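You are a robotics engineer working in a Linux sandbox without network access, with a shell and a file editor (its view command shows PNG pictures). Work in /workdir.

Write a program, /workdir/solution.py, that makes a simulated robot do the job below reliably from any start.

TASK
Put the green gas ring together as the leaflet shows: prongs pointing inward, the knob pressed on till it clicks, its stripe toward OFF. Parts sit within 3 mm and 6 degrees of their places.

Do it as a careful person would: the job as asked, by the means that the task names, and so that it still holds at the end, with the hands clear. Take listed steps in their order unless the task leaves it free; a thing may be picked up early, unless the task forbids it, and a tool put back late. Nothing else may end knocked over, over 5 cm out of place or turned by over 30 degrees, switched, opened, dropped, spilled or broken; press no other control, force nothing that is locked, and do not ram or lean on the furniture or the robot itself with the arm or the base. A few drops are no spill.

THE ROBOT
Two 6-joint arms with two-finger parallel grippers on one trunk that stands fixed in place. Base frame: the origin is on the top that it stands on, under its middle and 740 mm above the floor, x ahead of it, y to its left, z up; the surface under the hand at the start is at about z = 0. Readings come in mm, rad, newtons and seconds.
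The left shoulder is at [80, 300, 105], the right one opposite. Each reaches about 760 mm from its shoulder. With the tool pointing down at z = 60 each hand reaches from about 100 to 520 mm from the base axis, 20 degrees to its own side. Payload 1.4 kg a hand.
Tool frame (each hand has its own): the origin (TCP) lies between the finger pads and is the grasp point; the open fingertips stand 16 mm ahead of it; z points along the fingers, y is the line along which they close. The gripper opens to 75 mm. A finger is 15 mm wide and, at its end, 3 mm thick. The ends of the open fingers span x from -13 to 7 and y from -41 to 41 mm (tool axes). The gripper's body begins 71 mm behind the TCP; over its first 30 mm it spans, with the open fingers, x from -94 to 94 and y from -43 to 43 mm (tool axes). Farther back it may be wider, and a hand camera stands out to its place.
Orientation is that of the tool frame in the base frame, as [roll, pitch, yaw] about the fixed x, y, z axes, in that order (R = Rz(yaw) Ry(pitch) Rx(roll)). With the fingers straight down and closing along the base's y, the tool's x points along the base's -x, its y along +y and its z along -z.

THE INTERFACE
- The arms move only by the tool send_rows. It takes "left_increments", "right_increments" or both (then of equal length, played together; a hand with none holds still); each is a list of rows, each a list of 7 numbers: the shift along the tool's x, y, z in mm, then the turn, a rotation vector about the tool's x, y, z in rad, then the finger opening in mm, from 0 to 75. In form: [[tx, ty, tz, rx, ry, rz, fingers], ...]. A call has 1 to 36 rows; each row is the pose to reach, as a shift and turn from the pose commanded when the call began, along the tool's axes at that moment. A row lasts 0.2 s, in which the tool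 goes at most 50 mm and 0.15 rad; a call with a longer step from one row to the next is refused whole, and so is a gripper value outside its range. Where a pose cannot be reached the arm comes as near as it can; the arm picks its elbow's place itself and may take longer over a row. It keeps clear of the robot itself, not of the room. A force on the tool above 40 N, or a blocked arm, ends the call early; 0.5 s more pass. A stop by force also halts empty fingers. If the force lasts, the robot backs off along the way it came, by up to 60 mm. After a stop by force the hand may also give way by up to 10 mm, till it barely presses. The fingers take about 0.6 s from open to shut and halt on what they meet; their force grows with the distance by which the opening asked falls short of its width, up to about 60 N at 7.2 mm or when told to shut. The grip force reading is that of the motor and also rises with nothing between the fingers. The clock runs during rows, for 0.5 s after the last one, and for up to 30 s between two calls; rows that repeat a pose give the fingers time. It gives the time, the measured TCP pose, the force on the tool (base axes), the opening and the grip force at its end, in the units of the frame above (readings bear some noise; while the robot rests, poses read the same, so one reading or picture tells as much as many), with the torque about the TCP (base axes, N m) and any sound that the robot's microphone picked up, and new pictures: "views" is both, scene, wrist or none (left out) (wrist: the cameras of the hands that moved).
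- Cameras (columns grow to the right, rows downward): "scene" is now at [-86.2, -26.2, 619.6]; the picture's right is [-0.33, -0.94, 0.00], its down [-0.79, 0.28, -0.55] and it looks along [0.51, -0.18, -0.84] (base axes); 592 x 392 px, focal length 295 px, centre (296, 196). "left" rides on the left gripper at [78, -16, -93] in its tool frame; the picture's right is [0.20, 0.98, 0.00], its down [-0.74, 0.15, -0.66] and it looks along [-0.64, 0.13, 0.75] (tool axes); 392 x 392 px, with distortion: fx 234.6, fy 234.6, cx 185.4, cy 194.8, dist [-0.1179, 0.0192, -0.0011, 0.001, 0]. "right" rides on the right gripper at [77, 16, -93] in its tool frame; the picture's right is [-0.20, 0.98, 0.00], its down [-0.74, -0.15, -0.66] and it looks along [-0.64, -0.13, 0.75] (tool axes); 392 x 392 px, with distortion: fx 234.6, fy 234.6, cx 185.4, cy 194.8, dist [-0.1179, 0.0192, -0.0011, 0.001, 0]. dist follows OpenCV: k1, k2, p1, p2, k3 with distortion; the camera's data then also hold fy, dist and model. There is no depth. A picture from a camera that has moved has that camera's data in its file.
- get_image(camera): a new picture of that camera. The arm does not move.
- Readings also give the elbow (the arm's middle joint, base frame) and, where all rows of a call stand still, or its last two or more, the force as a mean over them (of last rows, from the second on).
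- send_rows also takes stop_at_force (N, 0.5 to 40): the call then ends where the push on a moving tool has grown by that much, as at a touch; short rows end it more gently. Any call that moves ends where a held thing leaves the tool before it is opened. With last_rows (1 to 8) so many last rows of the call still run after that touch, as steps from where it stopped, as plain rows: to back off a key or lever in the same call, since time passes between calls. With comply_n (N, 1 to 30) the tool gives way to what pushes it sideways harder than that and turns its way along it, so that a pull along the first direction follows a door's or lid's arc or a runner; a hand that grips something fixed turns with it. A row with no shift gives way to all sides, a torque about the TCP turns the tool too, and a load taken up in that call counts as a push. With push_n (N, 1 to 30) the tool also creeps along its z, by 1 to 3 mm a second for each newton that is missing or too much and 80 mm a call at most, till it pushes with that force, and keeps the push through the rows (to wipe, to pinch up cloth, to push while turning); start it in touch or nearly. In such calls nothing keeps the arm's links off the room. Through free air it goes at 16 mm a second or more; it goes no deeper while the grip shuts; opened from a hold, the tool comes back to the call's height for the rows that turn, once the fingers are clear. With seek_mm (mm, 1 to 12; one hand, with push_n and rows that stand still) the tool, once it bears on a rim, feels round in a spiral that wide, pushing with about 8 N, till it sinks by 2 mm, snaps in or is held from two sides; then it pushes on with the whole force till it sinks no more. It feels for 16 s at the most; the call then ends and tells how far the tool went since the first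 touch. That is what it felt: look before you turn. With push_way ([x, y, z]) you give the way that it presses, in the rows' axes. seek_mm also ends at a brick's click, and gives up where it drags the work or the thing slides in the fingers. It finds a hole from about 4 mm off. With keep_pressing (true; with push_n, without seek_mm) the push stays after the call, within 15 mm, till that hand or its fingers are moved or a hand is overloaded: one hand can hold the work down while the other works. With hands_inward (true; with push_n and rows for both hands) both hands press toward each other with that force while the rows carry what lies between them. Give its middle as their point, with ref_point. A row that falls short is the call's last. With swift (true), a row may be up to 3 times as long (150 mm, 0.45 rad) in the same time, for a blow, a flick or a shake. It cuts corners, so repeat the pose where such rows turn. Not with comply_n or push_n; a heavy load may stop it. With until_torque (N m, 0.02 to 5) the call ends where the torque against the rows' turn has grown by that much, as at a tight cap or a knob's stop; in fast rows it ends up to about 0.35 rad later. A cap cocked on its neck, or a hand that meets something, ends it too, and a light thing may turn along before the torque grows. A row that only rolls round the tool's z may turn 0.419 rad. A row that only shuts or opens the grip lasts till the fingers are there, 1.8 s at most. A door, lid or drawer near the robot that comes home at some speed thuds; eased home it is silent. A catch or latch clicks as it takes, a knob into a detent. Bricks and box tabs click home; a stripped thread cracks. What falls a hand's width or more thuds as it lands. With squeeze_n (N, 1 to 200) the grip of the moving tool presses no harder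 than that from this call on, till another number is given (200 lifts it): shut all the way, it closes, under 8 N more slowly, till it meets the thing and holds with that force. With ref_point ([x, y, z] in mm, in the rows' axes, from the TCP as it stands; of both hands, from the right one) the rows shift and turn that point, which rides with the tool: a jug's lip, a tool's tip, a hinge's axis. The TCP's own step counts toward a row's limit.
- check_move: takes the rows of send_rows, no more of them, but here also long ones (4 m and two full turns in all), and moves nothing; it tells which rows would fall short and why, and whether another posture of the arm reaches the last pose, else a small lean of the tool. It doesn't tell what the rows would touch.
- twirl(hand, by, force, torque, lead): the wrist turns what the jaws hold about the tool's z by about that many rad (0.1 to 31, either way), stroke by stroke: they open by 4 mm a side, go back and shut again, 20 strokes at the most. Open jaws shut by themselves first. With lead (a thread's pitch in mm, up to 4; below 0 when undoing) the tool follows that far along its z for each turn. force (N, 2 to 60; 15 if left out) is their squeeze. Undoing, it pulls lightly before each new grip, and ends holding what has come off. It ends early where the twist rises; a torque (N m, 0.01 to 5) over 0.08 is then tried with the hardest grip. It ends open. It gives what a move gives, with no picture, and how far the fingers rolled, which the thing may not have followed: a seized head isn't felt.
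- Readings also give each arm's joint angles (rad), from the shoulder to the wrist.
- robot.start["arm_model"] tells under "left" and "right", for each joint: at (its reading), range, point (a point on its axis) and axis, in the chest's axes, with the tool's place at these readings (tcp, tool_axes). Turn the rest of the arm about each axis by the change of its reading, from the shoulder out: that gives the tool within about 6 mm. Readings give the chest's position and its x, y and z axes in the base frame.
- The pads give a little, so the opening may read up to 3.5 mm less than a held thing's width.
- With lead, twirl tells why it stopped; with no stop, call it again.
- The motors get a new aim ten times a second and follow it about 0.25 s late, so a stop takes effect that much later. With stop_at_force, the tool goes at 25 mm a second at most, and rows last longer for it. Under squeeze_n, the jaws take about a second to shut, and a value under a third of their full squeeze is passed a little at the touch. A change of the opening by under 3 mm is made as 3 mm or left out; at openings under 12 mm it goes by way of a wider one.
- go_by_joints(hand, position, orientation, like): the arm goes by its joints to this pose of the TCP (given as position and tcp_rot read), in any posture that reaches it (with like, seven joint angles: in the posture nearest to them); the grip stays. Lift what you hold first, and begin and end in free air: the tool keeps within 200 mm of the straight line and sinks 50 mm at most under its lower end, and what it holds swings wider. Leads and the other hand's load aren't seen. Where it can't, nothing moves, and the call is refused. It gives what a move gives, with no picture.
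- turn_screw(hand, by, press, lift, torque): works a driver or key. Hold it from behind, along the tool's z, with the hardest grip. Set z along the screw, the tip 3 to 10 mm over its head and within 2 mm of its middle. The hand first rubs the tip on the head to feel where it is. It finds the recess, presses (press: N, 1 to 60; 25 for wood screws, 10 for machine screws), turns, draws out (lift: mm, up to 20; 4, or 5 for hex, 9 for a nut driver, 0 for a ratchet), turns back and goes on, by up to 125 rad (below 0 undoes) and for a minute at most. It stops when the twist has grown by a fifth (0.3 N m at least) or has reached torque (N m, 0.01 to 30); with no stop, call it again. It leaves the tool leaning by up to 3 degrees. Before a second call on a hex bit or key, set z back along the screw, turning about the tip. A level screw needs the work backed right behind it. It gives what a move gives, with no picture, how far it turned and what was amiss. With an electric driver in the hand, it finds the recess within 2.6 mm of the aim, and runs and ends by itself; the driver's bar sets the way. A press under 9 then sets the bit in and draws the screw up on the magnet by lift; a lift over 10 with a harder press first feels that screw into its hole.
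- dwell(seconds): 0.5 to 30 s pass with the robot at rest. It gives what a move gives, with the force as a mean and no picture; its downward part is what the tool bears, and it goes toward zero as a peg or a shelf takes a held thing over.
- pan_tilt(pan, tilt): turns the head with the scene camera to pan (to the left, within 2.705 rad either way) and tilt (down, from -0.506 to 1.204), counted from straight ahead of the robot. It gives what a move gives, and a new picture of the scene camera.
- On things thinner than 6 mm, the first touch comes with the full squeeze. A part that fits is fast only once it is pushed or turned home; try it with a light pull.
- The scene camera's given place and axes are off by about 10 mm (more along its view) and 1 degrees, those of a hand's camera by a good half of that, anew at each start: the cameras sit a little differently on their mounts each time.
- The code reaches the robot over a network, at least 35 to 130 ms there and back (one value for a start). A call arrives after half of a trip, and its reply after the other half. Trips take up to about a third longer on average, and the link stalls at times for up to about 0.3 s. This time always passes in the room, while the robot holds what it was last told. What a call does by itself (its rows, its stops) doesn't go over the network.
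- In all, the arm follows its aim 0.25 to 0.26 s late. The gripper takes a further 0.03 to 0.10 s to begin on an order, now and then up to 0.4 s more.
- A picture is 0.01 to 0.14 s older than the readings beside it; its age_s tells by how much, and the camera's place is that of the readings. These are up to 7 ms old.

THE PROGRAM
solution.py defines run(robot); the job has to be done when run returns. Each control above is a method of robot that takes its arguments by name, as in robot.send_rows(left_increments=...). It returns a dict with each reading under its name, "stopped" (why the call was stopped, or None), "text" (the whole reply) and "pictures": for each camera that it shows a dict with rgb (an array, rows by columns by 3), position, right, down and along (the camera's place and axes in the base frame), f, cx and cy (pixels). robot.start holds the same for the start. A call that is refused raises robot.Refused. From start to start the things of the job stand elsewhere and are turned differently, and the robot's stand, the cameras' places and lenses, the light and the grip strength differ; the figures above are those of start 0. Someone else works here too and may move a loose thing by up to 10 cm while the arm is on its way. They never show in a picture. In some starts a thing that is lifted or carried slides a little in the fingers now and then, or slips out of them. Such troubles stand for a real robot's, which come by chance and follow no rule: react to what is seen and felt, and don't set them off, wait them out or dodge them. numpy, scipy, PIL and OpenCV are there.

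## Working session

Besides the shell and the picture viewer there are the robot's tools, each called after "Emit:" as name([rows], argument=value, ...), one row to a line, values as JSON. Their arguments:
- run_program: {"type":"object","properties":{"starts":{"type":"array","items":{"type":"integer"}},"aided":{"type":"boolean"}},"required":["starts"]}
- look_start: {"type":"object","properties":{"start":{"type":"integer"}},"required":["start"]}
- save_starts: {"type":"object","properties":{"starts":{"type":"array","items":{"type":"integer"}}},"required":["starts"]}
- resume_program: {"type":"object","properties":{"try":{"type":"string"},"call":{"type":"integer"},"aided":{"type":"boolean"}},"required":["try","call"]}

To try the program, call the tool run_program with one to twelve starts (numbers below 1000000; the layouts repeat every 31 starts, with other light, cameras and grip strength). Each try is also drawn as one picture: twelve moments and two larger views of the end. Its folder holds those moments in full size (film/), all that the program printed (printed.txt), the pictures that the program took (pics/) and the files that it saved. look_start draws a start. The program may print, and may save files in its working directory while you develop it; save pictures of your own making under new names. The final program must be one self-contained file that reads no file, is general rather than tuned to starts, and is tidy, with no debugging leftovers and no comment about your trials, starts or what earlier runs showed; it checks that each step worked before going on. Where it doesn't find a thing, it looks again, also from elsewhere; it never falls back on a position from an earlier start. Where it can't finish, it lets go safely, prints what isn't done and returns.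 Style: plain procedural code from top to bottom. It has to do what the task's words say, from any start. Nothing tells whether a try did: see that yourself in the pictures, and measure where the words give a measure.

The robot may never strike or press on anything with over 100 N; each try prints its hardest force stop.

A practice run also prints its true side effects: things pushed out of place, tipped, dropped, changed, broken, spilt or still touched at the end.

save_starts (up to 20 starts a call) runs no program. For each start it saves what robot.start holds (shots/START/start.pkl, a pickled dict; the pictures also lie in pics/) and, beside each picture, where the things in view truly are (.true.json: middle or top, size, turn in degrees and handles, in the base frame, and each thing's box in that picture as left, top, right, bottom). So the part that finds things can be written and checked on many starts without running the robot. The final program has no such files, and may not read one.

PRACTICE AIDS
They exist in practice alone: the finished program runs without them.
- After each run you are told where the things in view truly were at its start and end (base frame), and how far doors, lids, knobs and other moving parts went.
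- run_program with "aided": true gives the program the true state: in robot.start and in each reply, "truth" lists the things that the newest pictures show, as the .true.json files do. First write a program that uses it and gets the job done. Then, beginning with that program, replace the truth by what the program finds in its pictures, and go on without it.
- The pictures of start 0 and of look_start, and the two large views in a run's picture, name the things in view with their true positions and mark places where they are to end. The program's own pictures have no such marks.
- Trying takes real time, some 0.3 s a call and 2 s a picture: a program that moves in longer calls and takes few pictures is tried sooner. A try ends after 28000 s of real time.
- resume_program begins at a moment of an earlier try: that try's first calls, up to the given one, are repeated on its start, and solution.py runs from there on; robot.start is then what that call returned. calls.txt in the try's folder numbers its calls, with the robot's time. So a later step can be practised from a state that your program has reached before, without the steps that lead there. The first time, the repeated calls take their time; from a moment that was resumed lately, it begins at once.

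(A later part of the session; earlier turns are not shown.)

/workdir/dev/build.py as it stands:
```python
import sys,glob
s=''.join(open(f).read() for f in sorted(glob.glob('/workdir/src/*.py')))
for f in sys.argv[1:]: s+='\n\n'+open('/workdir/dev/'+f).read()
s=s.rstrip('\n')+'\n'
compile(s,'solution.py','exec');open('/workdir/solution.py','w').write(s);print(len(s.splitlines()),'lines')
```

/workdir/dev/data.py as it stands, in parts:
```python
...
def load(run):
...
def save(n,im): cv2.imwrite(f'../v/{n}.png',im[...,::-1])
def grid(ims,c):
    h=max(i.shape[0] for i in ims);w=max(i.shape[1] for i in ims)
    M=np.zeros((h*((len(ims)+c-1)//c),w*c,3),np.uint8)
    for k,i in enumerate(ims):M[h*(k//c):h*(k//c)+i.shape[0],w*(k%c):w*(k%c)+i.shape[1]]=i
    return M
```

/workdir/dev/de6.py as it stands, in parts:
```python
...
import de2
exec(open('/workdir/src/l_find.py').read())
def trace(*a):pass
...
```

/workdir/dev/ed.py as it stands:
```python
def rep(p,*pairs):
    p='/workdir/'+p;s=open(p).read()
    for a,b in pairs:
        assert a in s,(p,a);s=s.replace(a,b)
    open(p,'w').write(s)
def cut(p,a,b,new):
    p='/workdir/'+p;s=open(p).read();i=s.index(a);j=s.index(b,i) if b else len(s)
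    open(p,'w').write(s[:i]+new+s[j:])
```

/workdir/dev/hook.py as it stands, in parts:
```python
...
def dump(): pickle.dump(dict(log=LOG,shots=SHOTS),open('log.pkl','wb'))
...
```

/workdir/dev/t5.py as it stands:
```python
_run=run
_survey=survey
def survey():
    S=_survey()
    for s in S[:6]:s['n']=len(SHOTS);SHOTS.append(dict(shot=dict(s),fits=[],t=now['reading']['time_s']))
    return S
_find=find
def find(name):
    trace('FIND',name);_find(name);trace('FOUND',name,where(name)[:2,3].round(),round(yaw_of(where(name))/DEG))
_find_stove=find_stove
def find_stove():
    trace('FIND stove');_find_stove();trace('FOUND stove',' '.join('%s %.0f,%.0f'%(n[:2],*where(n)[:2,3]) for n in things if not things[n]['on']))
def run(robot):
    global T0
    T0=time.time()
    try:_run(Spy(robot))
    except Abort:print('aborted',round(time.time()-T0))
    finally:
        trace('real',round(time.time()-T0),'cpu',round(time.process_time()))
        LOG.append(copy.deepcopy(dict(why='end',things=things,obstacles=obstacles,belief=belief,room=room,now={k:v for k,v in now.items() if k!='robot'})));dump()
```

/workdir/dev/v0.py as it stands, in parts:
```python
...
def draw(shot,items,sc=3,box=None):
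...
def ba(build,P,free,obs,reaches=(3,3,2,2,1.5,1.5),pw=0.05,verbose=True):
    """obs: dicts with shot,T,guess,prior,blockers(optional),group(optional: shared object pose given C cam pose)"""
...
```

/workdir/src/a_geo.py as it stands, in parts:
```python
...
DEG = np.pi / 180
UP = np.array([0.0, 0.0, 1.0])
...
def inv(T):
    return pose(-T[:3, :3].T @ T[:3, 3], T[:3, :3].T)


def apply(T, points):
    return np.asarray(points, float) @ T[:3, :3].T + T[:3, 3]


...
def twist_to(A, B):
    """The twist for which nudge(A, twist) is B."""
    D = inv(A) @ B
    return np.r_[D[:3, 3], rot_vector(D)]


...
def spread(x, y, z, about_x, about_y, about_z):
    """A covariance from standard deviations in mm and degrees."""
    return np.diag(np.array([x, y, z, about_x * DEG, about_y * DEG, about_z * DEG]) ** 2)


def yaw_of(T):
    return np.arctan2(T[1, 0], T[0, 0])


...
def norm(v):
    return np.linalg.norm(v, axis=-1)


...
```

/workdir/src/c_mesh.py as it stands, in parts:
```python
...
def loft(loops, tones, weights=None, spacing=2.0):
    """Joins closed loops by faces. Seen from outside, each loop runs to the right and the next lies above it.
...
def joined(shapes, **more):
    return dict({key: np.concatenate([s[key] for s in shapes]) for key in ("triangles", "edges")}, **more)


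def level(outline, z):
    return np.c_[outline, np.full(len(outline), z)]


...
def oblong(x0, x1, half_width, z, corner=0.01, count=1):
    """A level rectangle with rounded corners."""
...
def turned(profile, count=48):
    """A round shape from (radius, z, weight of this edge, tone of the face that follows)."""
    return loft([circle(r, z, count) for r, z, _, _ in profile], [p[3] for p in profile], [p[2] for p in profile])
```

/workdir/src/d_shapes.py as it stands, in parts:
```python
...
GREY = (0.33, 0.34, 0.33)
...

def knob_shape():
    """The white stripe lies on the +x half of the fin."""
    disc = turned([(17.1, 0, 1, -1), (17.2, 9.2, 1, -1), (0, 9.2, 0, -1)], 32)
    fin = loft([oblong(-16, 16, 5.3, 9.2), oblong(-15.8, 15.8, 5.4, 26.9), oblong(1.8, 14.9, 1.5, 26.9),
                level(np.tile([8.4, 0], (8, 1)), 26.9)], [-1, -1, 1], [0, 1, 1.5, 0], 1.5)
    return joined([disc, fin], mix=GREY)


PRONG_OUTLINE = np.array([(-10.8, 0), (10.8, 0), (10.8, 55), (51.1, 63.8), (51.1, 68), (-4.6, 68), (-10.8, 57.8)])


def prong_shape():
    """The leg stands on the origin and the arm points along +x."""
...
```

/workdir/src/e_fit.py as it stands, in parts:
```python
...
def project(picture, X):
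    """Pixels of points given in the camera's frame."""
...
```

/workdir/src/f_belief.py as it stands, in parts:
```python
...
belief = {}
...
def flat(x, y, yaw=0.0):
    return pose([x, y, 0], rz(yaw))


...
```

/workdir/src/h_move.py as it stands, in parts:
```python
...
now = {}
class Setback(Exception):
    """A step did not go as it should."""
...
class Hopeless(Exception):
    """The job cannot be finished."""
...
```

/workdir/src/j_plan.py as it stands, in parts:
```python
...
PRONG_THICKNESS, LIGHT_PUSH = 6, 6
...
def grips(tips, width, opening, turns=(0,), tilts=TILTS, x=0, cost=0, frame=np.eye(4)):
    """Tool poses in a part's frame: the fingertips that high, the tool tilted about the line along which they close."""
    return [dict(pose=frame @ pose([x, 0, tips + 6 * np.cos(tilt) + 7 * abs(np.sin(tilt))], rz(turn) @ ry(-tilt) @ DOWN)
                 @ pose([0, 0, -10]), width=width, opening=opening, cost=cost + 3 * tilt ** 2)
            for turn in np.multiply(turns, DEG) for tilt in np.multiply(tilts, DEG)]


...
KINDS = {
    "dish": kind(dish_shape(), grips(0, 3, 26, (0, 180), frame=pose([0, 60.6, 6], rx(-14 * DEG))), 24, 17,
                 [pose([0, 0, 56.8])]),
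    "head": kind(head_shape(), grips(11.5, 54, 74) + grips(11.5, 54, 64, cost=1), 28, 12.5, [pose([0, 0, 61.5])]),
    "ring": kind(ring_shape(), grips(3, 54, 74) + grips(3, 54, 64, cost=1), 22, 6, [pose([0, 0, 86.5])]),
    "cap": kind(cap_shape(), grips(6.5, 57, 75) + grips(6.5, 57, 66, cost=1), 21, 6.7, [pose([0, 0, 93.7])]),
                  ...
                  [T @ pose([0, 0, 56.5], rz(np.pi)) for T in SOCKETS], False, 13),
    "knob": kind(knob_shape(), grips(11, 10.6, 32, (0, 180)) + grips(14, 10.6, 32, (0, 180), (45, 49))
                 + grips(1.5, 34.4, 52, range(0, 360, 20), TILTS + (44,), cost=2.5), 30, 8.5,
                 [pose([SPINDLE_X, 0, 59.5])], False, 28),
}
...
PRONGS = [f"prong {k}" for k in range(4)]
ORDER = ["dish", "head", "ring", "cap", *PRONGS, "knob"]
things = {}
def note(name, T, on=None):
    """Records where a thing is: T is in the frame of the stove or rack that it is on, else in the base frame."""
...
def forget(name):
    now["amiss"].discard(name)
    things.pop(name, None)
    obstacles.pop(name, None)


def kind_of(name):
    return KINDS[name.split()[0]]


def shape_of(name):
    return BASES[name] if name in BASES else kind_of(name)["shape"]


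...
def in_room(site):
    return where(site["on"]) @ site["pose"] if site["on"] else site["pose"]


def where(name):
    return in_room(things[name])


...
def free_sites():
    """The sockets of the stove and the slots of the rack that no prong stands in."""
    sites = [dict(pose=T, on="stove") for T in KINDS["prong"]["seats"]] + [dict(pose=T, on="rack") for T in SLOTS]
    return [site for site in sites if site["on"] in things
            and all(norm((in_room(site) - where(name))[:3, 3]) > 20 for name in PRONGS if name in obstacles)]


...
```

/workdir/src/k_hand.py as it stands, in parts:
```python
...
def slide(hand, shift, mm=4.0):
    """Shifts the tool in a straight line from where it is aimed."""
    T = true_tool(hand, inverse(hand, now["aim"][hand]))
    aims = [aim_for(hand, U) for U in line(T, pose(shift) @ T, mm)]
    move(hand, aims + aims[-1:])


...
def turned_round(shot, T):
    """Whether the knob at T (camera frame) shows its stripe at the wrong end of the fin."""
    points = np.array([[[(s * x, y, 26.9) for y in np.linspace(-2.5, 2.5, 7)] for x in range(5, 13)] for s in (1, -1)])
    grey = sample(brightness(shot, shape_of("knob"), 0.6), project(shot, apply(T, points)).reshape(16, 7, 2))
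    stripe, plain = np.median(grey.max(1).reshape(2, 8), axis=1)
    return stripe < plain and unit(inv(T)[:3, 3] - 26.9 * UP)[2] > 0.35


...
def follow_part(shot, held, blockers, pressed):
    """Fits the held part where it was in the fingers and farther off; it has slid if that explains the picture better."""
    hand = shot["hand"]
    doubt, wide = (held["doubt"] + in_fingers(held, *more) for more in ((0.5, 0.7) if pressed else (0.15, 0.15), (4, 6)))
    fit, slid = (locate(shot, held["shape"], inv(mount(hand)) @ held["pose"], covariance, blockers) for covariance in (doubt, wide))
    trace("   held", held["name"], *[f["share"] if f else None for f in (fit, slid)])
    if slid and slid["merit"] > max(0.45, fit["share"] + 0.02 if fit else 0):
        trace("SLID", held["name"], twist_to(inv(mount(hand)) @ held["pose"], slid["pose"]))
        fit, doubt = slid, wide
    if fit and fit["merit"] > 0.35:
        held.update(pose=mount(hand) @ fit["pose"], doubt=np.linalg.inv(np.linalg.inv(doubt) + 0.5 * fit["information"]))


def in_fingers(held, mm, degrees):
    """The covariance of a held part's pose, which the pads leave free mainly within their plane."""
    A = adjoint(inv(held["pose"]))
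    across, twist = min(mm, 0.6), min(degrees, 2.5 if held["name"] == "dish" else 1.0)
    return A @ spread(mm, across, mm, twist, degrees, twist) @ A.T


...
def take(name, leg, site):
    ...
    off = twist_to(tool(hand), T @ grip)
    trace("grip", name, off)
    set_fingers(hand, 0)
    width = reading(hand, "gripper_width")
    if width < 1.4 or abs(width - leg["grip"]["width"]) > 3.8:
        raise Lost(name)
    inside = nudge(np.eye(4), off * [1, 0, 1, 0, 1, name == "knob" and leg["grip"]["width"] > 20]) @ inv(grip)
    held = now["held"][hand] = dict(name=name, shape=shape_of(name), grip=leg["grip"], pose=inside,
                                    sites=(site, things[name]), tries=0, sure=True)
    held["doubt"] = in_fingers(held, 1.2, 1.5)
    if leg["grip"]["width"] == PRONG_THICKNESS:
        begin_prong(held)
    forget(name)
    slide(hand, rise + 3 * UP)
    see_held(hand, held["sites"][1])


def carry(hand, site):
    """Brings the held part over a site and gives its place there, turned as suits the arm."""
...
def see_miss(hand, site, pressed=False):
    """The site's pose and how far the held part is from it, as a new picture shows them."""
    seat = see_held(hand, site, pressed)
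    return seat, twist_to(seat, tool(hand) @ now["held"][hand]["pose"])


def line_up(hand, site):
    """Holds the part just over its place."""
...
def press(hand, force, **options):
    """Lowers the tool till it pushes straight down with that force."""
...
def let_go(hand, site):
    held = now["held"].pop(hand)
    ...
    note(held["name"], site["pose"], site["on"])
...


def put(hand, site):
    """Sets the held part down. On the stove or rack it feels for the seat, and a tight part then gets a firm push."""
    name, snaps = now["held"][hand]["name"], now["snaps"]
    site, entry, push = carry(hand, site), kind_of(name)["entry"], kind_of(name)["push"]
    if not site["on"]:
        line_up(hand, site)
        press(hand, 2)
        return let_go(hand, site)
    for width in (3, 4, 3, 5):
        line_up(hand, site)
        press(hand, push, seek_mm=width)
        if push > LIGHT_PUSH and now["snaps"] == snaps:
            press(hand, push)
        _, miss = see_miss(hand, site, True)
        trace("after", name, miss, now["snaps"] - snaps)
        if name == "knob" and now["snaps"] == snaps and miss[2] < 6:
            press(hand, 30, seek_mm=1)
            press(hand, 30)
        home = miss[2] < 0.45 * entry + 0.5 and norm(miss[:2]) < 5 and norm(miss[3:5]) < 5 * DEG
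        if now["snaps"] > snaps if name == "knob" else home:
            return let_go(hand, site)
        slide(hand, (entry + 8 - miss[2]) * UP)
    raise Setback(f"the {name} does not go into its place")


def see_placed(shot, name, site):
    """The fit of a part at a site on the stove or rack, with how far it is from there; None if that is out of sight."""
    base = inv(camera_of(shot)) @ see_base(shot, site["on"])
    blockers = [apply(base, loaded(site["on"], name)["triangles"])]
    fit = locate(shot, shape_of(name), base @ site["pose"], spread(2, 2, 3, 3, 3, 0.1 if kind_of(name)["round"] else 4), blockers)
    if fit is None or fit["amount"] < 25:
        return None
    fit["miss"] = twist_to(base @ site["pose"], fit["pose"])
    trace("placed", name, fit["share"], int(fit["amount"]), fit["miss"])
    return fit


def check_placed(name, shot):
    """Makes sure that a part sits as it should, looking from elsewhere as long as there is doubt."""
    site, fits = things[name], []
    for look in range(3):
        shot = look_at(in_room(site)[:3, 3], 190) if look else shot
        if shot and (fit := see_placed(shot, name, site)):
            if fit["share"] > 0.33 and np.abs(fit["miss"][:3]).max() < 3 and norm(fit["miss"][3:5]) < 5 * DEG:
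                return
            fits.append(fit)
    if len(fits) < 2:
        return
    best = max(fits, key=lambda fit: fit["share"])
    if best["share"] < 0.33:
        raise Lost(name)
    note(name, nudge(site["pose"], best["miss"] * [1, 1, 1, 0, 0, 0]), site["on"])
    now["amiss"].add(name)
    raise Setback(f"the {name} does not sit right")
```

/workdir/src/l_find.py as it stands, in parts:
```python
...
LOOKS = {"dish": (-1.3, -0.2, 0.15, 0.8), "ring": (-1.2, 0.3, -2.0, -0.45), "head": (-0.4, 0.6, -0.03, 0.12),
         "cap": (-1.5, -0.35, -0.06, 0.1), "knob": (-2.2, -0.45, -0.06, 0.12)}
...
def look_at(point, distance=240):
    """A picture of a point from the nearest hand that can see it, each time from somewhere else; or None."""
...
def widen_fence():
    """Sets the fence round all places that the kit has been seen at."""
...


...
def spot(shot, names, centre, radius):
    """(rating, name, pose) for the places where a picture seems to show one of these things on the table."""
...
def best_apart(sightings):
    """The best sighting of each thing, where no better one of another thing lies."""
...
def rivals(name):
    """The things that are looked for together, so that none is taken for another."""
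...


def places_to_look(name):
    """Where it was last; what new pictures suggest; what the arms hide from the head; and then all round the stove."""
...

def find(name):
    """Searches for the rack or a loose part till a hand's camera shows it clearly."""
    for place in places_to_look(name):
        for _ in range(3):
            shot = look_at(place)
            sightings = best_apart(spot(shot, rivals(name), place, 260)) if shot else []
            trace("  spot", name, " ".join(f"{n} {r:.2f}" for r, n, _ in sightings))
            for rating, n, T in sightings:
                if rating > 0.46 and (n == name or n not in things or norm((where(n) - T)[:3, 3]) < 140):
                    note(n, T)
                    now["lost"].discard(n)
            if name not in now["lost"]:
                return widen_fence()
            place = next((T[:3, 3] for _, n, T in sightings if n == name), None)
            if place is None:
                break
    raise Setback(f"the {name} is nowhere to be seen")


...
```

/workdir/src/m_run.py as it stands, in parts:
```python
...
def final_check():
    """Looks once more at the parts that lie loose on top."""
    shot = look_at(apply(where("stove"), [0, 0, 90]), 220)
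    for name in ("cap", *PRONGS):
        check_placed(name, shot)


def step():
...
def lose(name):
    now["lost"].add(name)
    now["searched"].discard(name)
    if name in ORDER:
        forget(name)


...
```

View /workdir/v/a.png

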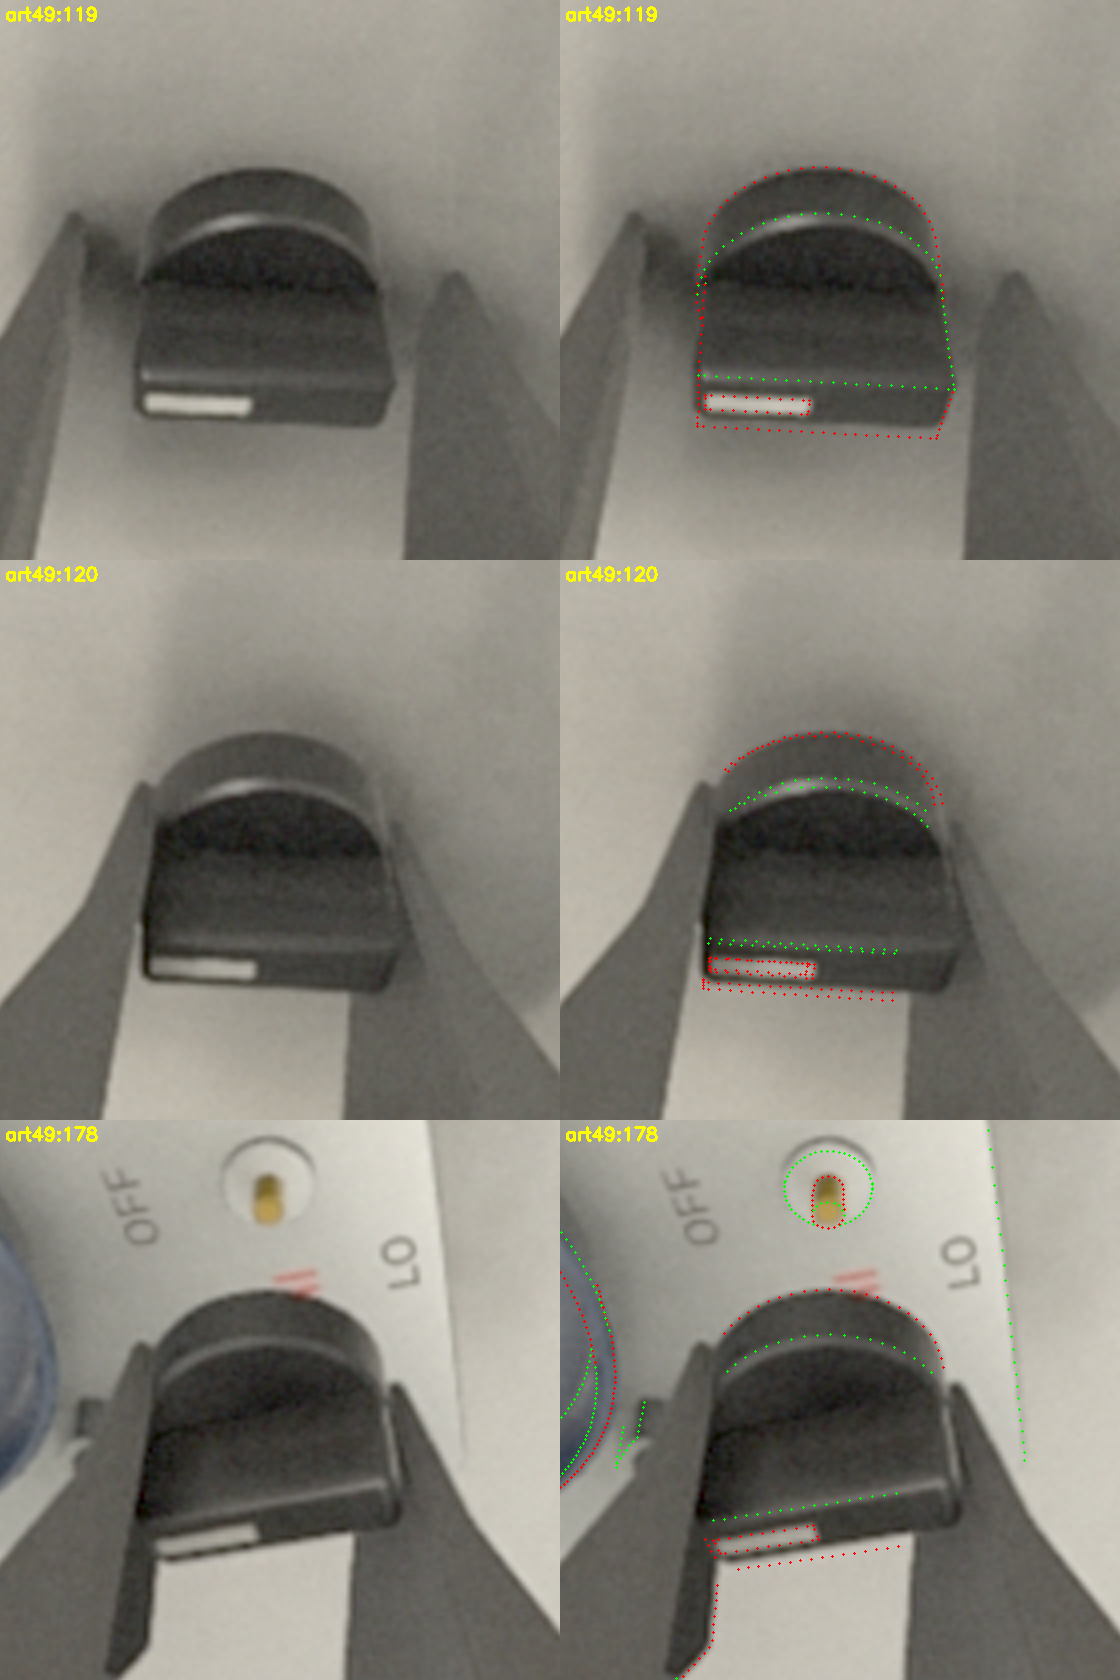

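```bash
cd /workdir/dev; export OMP_NUM_THREADS=1 OPENBLAS_NUM_THREADS=1; cat > kn1.py <<'E'
from v0 import *
O=[]
for r in sorted(glob.glob('/workdir/runs/02[12]*'))+sorted(glob.glob('/workdir/runs/01[78]*')):
    try:d=pickle.load(open(r+'/log.pkl','rb'))
    except Exception as e:continue
    n=0
    for i,x in enumerate(d['shots']):
        for f in x['fits']:
            if f['fit'] and 700<len(f['shape']['edges'])<1000 and abs(np.ptp(f['shape']['triangles'][...,0])-34.4)<1 and not x.get('held') and norm(f['fit']['pose'][:3,3])<230 and f['fit']['share']>.45:
                s={k:v for k,v in x['shot'].items() if isinstance(k,str)}
                if turned_round(s,f['fit']['pose']):continue
                if 'C' in f and f['C'] is not None:
                    W=f['C']@f['fit']['pose']
                    if W[2,3]>20:continue
                    g=inv(f['C'])@flat(W[0,3],W[1,3],yaw_of(W))
                else:g=f['guess']
                n+=1
                if n<=14:O.append(dict(run=r[-11:],i=i,shot=s,T=f['fit']['pose'],guess=g))
    print(r,n)
pickle.dump(O,open('kn.pkl','wb'))
E
python3 kn1.py; cat > kn2.py <<'E'
from v0 import *
O=pickle.load(open('kn.pkl','rb'))
def knob(p):
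    a=np.array([0,30,60,90])*DEG
    disc=turned([(p['r']-p['b0'],0,1,-1),(p['r'],p['b0'],1,-1)]+[(p['r']-p['b1']*(1-np.cos(t)),p['z1']-p['b1']*(1-np.sin(t)),1,-1) for t in a]+[(0,p['z1'],0,-1)],32)
    b=p['b2']
    loops=[oblong(-p['l'],p['l'],p['w'],p['z1'],b+.1,3)]+[oblong(-p['l']+b*(1-np.cos(t)),p['l']-b*(1-np.cos(t)),p['w']-b*(1-np.cos(t)),p['z2']-b*(1-np.sin(t)),b*np.cos(t)+.1,3) for t in a]
    loops+=[oblong(p['s0'],p['s1'],p['sw'],p['z2'],.01,3),level(np.tile([(p['s0']+p['s1'])/2,0],(16,1)),p['z2'])]
    fin=loft(loops,[-1]*5+[1],[0,1,1,1,1,1.5,0],1.5)
    return joined([disc,fin],mix=GREY)
if __name__=='__main__':
    P=dict(r=17.1,b0=.3,z1=9.5,b1=1.3,l=16,w=5.4,z2=27,b2=1.5,s0=1.8,s1=14.9,sw=1.5)
    obs=[dict(o,prior=np.linalg.inv(spread(4,4,1.5,.4,.4,3))) for o in O]
    P=ba(knob,P,list(P),obs,reaches=(3,2,2,1.5,1.5,1.5),pw=.5)
    E=np.array([twist_to(o['guess'],o['T']) for o in obs])/[1,1,1,DEG,DEG,DEG];print(E.mean(0),E.std(0));print(np.array([o['share'] for o in obs]))
    M=knob(P);ims=[];print(len(M['edges']),len(M['triangles']))
    for o in sorted(obs,key=lambda o:norm(o['T'][:3,3]))[:24:2]:
        X=apply(o['T'],[0,0,13]);uv=project(o['shot'],X);s=25*234/norm(X)
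        im=draw(dict(o['shot'],rgb=(255*(o['shot']['rgb']/255)**.6).astype(np.uint8)),[(M,o['T'])],5,(uv[0]-s,uv[1]-s,uv[0]+s,uv[1]+s));ims.append(cv2.resize(im,(380,380),interpolation=cv2.INTER_AREA))
    save('a',grid(ims,4))
E
python3 kn2.py
```

```text
/workdir/runs/021_start17 0
/workdir/runs/021_start18 0
/workdir/runs/021_start26 0
/workdir/runs/021_start3 0
/workdir/runs/022_start32 0
/workdir/runs/022_start34 0
/workdir/runs/022_start47 0
/workdir/runs/022_start48 0
/workdir/runs/022_start49 10
/workdir/runs/022_start57 102
/workdir/runs/017_start13 0
/workdir/runs/017_start19 5
/workdir/runs/018_start0 4
/workdir/runs/018_start13 4
/workdir/runs/018_start17 0
/workdir/runs/018_start18 0
/workdir/runs/018_start26 0
/workdir/runs/018_start3 0
3 share 0.796 max step 1.55
2 share 0.812 max step 0.30
2 share 0.813 max step 0.05
1.5 share 0.812 max step 0.11
1.5 share 0.811 max step 0.02
1.5 share 0.811 max step 0.01
r=16.83(0.05), b0=0.11(0.10), z1=11.16(0.21), b1=1.46(0.35), l=16.39(0.06), w=5.17(0.04), z2=26.87(0.10), b2=1.84(0.09), s0=1.70(0.09), s1=14.68(0.10), sw=1.46(0.03)
[ 0.31 -0.    0.11 -0.01  0.04 -0.  ] [0.94 0.56 1.16 0.1  0.08 1.71]
[0.89 0.87 0.87 0.89 0.76 0.8  0.81 0.81 0.82 0.73 0.89 0.87 0.85 0.76 0.87 0.91 0.91 0.71 0.87 0.9  0.9  0.74 0.89 0.85 0.76 0.78 0.78 0.77 0.72 0.77 0.75 0.77 0.7  0.8  0.77 0.78 0.72]
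1602 576
```

View /workdir/v/a.png

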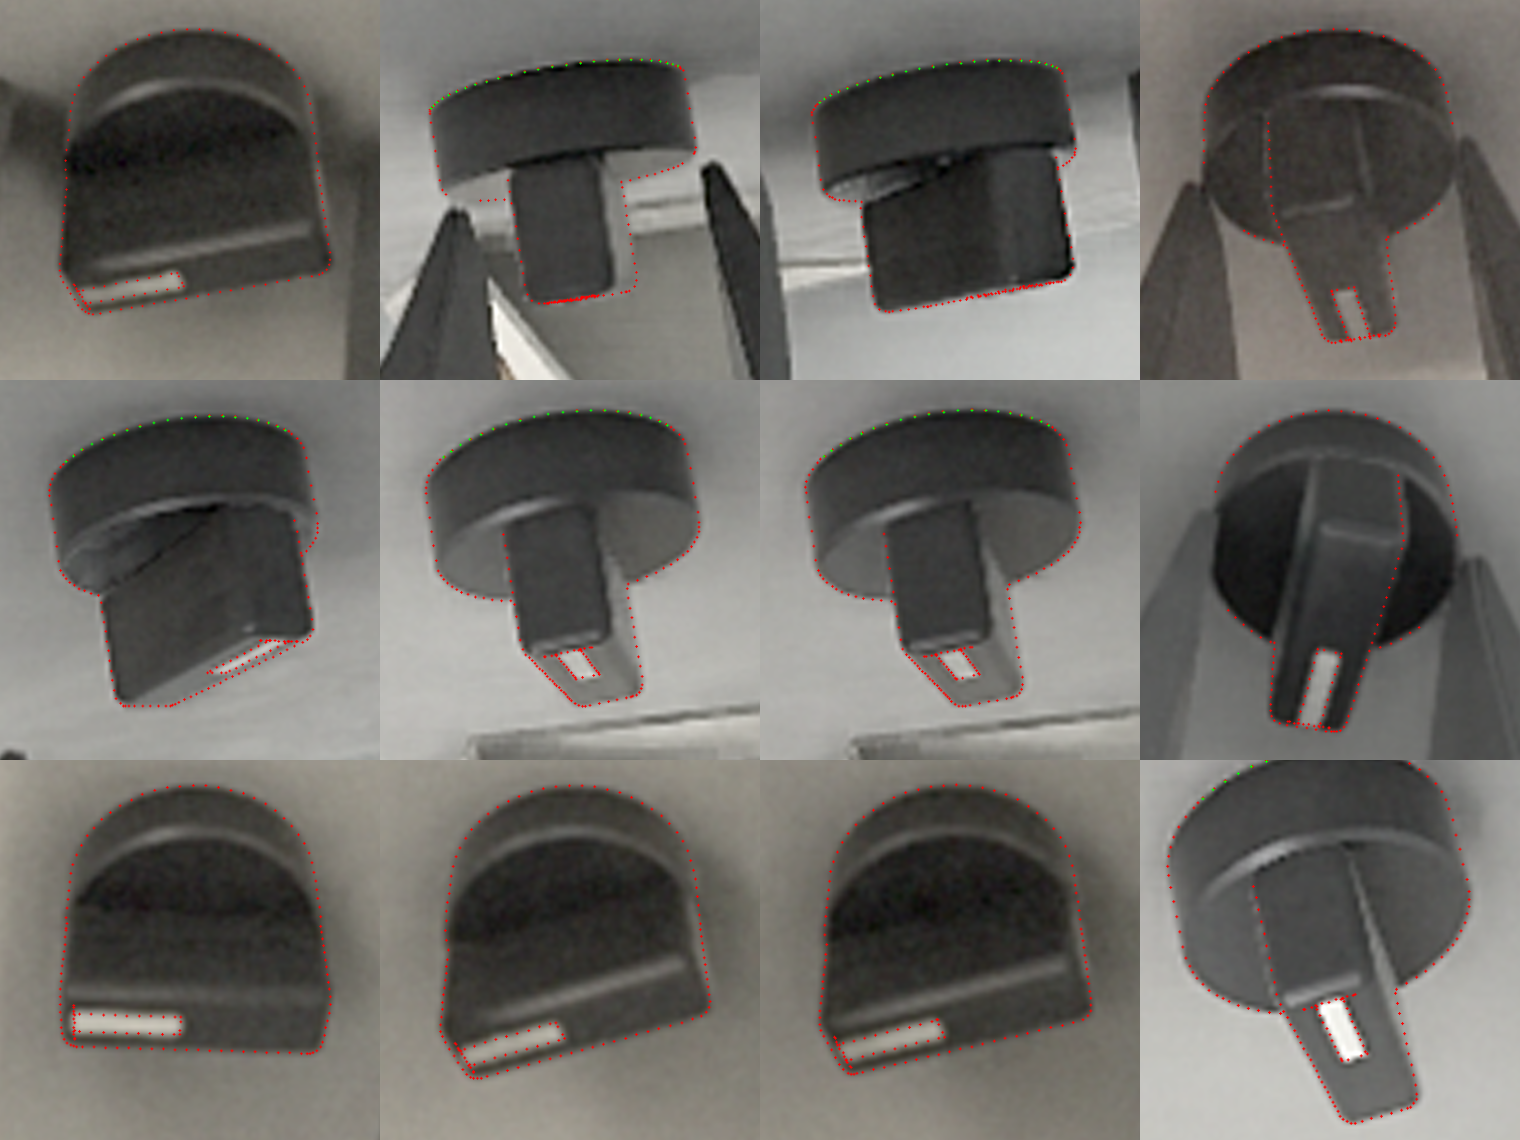

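```bash
cd /workdir/dev; export OMP_NUM_THREADS=1 OPENBLAS_NUM_THREADS=1; python3 - <<'E'
from ed import *
cut('src/d_shapes.py','def knob_shape','PRONG_OUTLINE =','''def knob_shape():
    """The white stripe lies on the +x half of the fin. Disc and fin have rounded upper edges."""
    rounding = [(1 - np.cos(a), 1 - np.sin(a)) for a in np.linspace(0, np.pi / 2, 4)]
    disc = turned([(16.8, 0, 1, -1)] + [(16.8 - 1.5 * a, 11.2 - 1.5 * b, 1, -1) for a, b in rounding] + [(0, 11.2, 0, -1)], 32)
    sections = [(0, 11.2)] + [(1.8 * a, 26.9 - 1.8 * b) for a, b in rounding]
    fin = loft([oblong(inset - 16.4, 16.4 - inset, 5.2 - inset, z, 1.9 - inset, 3) for inset, z in sections]
               + [oblong(1.7, 14.7, 1.5, 26.9, 0.01, 3), level(np.tile([8.2, 0], (16, 1)), 26.9)],
               [-1] * 5 + [1], [0, 1, 1, 1, 1, 1.5, 0], 1.5)
    return joined([disc, fin], mix=GREY)


''')
rep('src/j_plan.py',('grips(11, 10.6, 32, (0, 180)) + grips(14, 10.6, 32, (0, 180), (45, 49))','grips(12.5, 10.4, 32, (0, 180)) + grips(14.5, 10.4, 32, (0, 180), (45, 49))'),('grips(1.5, 34.4, 52','grips(2, 33.6, 52'))
rep('src/k_hand.py',('''    doubt, wide = (held["doubt"] + in_fingers(held, *more) for more in ((0.5, 0.7) if pressed else (0.15, 0.15), (4, 6)))
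''','''    doubt = held["doubt"] + (in_fingers(held, 0.5, 0.7) if pressed else in_fingers(held, 0.15, 0.15))
    wide = doubt + in_fingers(held, 0.8, 3.5) + spread(0, 0, 5, 0, 0, 0)
'''),('fit["share"] + 0.02 if','fit["share"] + 0.03 if'),('tries=0, sure=True)','tries=0, sure=True, snaps=now["snaps"])'))
cut('src/k_hand.py','def put(','def see_placed','''def clicked(hand):
    held = now["held"][hand]
    return held["name"] == "knob" and now["snaps"] > held["snaps"]


def put(hand, site):
    """Sets the held part down. On the stove or rack it feels for the seat, and a tight part then gets a firm push."""
    name = now["held"][hand]["name"]
    site, entry, push = carry(hand, site), kind_of(name)["entry"], kind_of(name)["push"]
    if not site["on"]:
        line_up(hand, site)
        press(hand, 2)
        return let_go(hand, site)
    for width in (3, 4, 3, 5):
        line_up(hand, site)
        press(hand, push, seek_mm=width)
        if push > LIGHT_PUSH and not clicked(hand):
            press(hand, push)
        if clicked(hand):
            trace("after", name, np.zeros(6))
            return let_go(hand, site)
        _, miss = see_miss(hand, site, True)
        trace("after", name, miss)
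        if name != "knob" and miss[2] < 0.45 * entry + 0.5 and norm(miss[:2]) < 5 and norm(miss[3:5]) < 5 * DEG:
            return let_go(hand, site)
        slide(hand, (entry + 8 - miss[2]) * UP)
    raise Setback(f"the {name} does not go into its place")


''')
rep('src/k_hand.py',('''    now["amiss"].add(name)
    raise''','''    if site["on"] == "stove":
        now["amiss"].add(name)
    raise'''))
rep('src/j_plan.py',('False, 28),','False, 30),'))
rep('src/m_run.py',('''    if name in ORDER:
        forget(name)''','''    if name in ORDER and name in things:
        now["last place"][name] = where(name)[:3, 3] * [1, 1, 0]
        forget(name)'''),('''    for name in ("cap", *PRONGS):
        check_placed(name, shot)
''','''    for name in ("cap", *PRONGS):
        check_placed(name, shot)
    trace("knob", shot and see_placed(shot, "knob", things["knob"]) and "")
'''))
cut('src/l_find.py','def find(name)',None,'''def found_at(name, sites):
    """Looks for a part at these sites of the stove or rack, the nearest to its last place first."""
    for site in sorted(sites, key=lambda site: norm(in_room(site)[:3, 3] - now["last place"][name])):
        for _ in range(2):
            shot = look_at(apply(in_room(site), [0, 0, 20]), 190)
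            fit = shot and see_placed(shot, name, site)
            if fit and fit["share"] > 0.5 and norm(fit["miss"][:2]) < 4 and fit["miss"][2] < 10:
                now["lost"].discard(name)
                note(name, site["pose"], site["on"])
                check_placed(name, shot)
                return True
    return False


def find_prong(name):
    if not found_at(name, free_sites()):
        raise Hopeless(f"the {name} has fallen")


def find(name):
    """Searches for the rack or a loose part till a hand's camera shows it clearly."""
    if name in ORDER[:4] and norm((now["last place"].get(name, np.inf) - where("stove")[:3, 3])[:2]) < 25:
        if found_at(name, [dict(pose=kind_of(name)["seats"][0], on="stove")]):
            return
    for place in places_to_look(name):
        for _ in range(3):
            shot = look_at(place)
            sightings = best_apart(spot(shot, rivals(name), place, 260)) if shot else []
            trace("  spot", name, " ".join(f"{n} {r:.2f}" for r, n, _ in sightings))
            for rating, n, T in sightings:
                if rating > 0.46 and (n == name or n not in things or norm((where(n) - T)[:3, 3]) < 140):
                    note(n, T)
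                    now["lost"].discard(n)
            if name not in now["lost"]:
                return widen_fence()
            place = next((T[:3, 3] for _, n, T in sightings if n == name), None)
            if place is None:
                break
    raise Setback(f"the {name} is nowhere to be seen")


''')
E
ls -la de*.py; cat de6.py | head -40
```

```text
-rw-r--r-- 1 agent agent 1346 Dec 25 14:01 de1.py
-rw-r--r-- 1 agent agent 1559 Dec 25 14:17 de2.py
-rw-r--r-- 1 agent agent 2061 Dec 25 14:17 de3.py
-rw-r--r-- 1 agent agent 1340 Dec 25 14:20 de4.py
-rw-r--r-- 1 agent agent  678 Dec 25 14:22 de5.py
-rw-r--r-- 1 agent agent 1288 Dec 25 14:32 de6.py
from de2 import *
import de2
exec(open('/workdir/src/l_find.py').read())
def trace(*a):pass
for r in sys.argv[1:]:
    D=pickle.load(open(f'/workdir/runs/{r}/data.pkl','rb'));L=D['L'];t0=time.time()
    now.update({'last place':{},'held':{},'opening':dict(left=75,right=75),'reading':dict(left_gripper_width=75,right_gripper_width=75)});begin_belief();begin_room();things.clear()
    things.update({name: dict(pose=slot, on="rack") for name, slot in zip(PRONGS, SLOTS)})
    shots=D['scene']
    for s in shots:
        s['camera']=cam(s);joints=lambda h:s['q'][h];s['free']=beside_robot(s,s['camera']);s['stove']=stove_in(s,False)
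    showing=[s for s in shots if s['stove']]
    print(r,[s['stove'] and (int(100*s['stove']['share']),int(norm((s['stove']['place']-L['stove'])[:3,3]))) for s in shots],'%.0fs'%(time.time()-t0))
    T=max((s['stove'] for s in showing),key=evidence)['place'];note('stove',T)
    trace=lambda *a:print(*a) if a[1]>.4 else 0
    room['leaflet']=leaflet_beside(showing);furnish(20)
    for names in (['rack'],list(LOOKS)):
        for ra,name,place in best_apart([x for shot in shots for x in spot(shot,names,T[:3,3],560)]):
            note(name,place);print('   ',name,'%.2f'%ra,int(norm((place-L[name])[:3,3])),end='')
    print(' %.0fs'%(time.time()-t0))
```

```bash
cd /workdir/dev; export OMP_NUM_THREADS=1 OPENBLAS_NUM_THREADS=1; cat > kn3.py <<'E'
from v0 import *
import v0,sys,re
new=KINDS['knob']['shape'];ns={k:v for k,v in vars(v0).items()};exec(open('src_bak4/d_shapes.py').read(),ns);old=ns['knob_shape']()
for r in sorted(glob.glob('/workdir/runs/02[12]*'))[int(sys.argv[1])::2]:
    d=pickle.load(open(r+'/log.pkl','rb'));S=d['log'][0]
    m=re.search(r'FOUND knob \[(.*?)\]',open(r+'/trace.txt').read());true=np.array([float(x) for x in m[1].split()])
    shots=[x['shot'] for x in d['shots'][:9] if 'hand' not in x['shot']]
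    near=[x['shot'] for x in d['shots'][9:30] if 'hand' in x['shot']]
    for n in ('things','obstacles','belief','now','room'):getattr(v0,n).clear();getattr(v0,n).update(S[n])
    now['amiss']=set()
    for n in LOOKS:forget(n)
    out=r[-10:]
    for tag,sh in(('old',old),('new',new)):
        KINDS['knob']['shape']=sh;t0=time.time()
        al=[s for shot in shots for s in spot({k:v for k,v in shot.items() if isinstance(k,str)},list(LOOKS),where('stove')[:3,3],560)]
        B=best_apart(al)
        out+=' | %s '%tag+' '.join('%s%.2f'%(n[0],ra)+('(%d)'%norm(T[:2,3]-true) if n=='knob' else '') for ra,n,T in B)+' other %.2f %.0fs'%(max([ra for ra,n,T in al if n=='knob' and norm(T[:2,3]-true)>130],default=0),time.time()-t0)
    print(out,flush=True)
E
(python3 kn3.py 0 > o0.txt & python3 kn3.py 1 > o1.txt; wait); cat o0.txt o1.txt
cat > kn4.py <<'E'
from v0 import *
import v0
d=pickle.load(open('/workdir/runs/022_start49/log.pkl','rb'));belief.update(d['log'][-1]['belief'])
for ids in((120,121,122,123,124,125,126,129,130),(177,178,179,180,181)):
    x=d['shots'][ids[0]];held=dict(name='knob',shape=shape_of('knob'),pose=x['held']['pose']);held['doubt']=in_fingers(held,1.2,1.5);P=held['pose']
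    v0.trace=lambda *a:print(*a,end=' ')
    for i in ids:
        s={k:v for k,v in d['shots'][i]['shot'].items() if isinstance(k,str)}
        follow_part(s,held,[],False);print(i,twist_to(P,held['pose'])/[1,1,1,DEG,DEG,DEG])
E
python3 kn4.py
```

```text
21_start17 | old h0.75 c0.72 d0.64 k0.60(45) r0.47 other 0.00 23s | new h0.75 c0.72 d0.64 k0.64(40) r0.47 other 0.27 23s
21_start26 | old c0.83 h0.80 r0.75 k0.73(5) d0.71 other 0.35 24s | new c0.83 k0.81(11) h0.80 r0.75 d0.71 other 0.41 22s
   held knob 0.8606519667686509 0.8630708080362077 120 [-0.09  0.09  0.24 -0.01 -0.74  0.48]
   held knob 0.9000758882424587 0.9038858652882132 121 [-0.16  0.37 -0.04 -0.14 -0.75  0.69]
   held knob 0.9185183935385176 0.9203402409387585 122 [-0.18  0.45 -0.16 -0.29 -0.69  0.83]
   held knob 0.8770496276279924 0.8791453275411759 123 [-0.18  0.42 -0.17 -0.33 -0.67  0.93]
   held knob 0.9014634536861941 0.9019202383430325 124 [-0.19  0.4  -0.17 -0.33 -0.63  1.04]
   held knob 0.8890481510781314 0.8909666846705556 125 [-0.21  0.31 -0.14 -0.4  -0.58  1.09]
   held knob 0.905211594010773 0.9054956678704146 126 [-0.22  0.37 -0.17 -0.38 -0.52  1.12]
   held knob 0.8983490655593867 0.8992967884875186 129 [-0.24  0.44 -0.2  -0.32 -0.51  1.11]
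   held knob 0.8364990900429838 0.8382903409307682 130 [-0.22  0.39 -0.17 -0.34 -0.51  1.13]
   held knob 0.7558605743313765 0.7824967302135845 177 [-0.03  0.13  0.27 -0.29 -0.95  0.79]
   held knob 0.8371773380259315 0.8457629930453164 178 [ 0.05  0.19  0.28 -0.24 -1.    1.27]
   held knob 0.8693979169103356 0.8764431522397707 179 [ 0.07  0.24  0.19 -0.29 -1.07  1.6 ]
   held knob 0.872040471023679 0.8770367328622921 180 [ 0.06  0.19  0.17 -0.34 -1.08  1.92]
   held knob 0.8509617385873844 0.8663302520049905 181 [ 0.01  0.14  0.24 -0.61 -1.02  2.24]Traceback (most recent call last):
  File "/workdir/dev/kn3.py", line 6, in <module>
    m=re.search(r'FOUND knob \[(.*?)\]',open(r+'/trace.txt').read());true=np.array([float(x) for x in m[1].split()])
                                                                                                      ~^^^
TypeError: 'NoneType' object is not subscriptable
Traceback (most recent call last):
  File "/workdir/dev/kn3.py", line 6, in <module>
    m=re.search(r'FOUND knob \[(.*?)\]',open(r+'/trace.txt').read());true=np.array([float(x) for x in m[1].split()])
                                                                                                      ~^^^
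TypeError: 'NoneType' object is not subscriptable
```

```bash
cd /workdir/dev; export OMP_NUM_THREADS=1; cat > lint.py <<'E'
import ast,builtins,sys,symtable
src=open('/workdir/solution.py').read();t=symtable.symtable(src,'s','exec');G={s.get_name() for s in t.get_symbols() if s.is_assigned() or s.is_imported() or s.is_namespace()}|set(dir(builtins));used=set()
def walk(t,top):
    for s in t.get_symbols():
        if s.is_referenced() and (s.is_global() or top):
            used.add(s.get_name())
            if s.get_name() not in G:print('undefined',s.get_name(),'in',t.get_name())
    for c in t.get_children():walk(c,False)
walk(t,True);print('unused',sorted(G-set(dir(builtins))-used))
E
python3 build.py hook.py t5.py; python3 lint.py
```

```text
2037 lines
unused ['lean_of']
```

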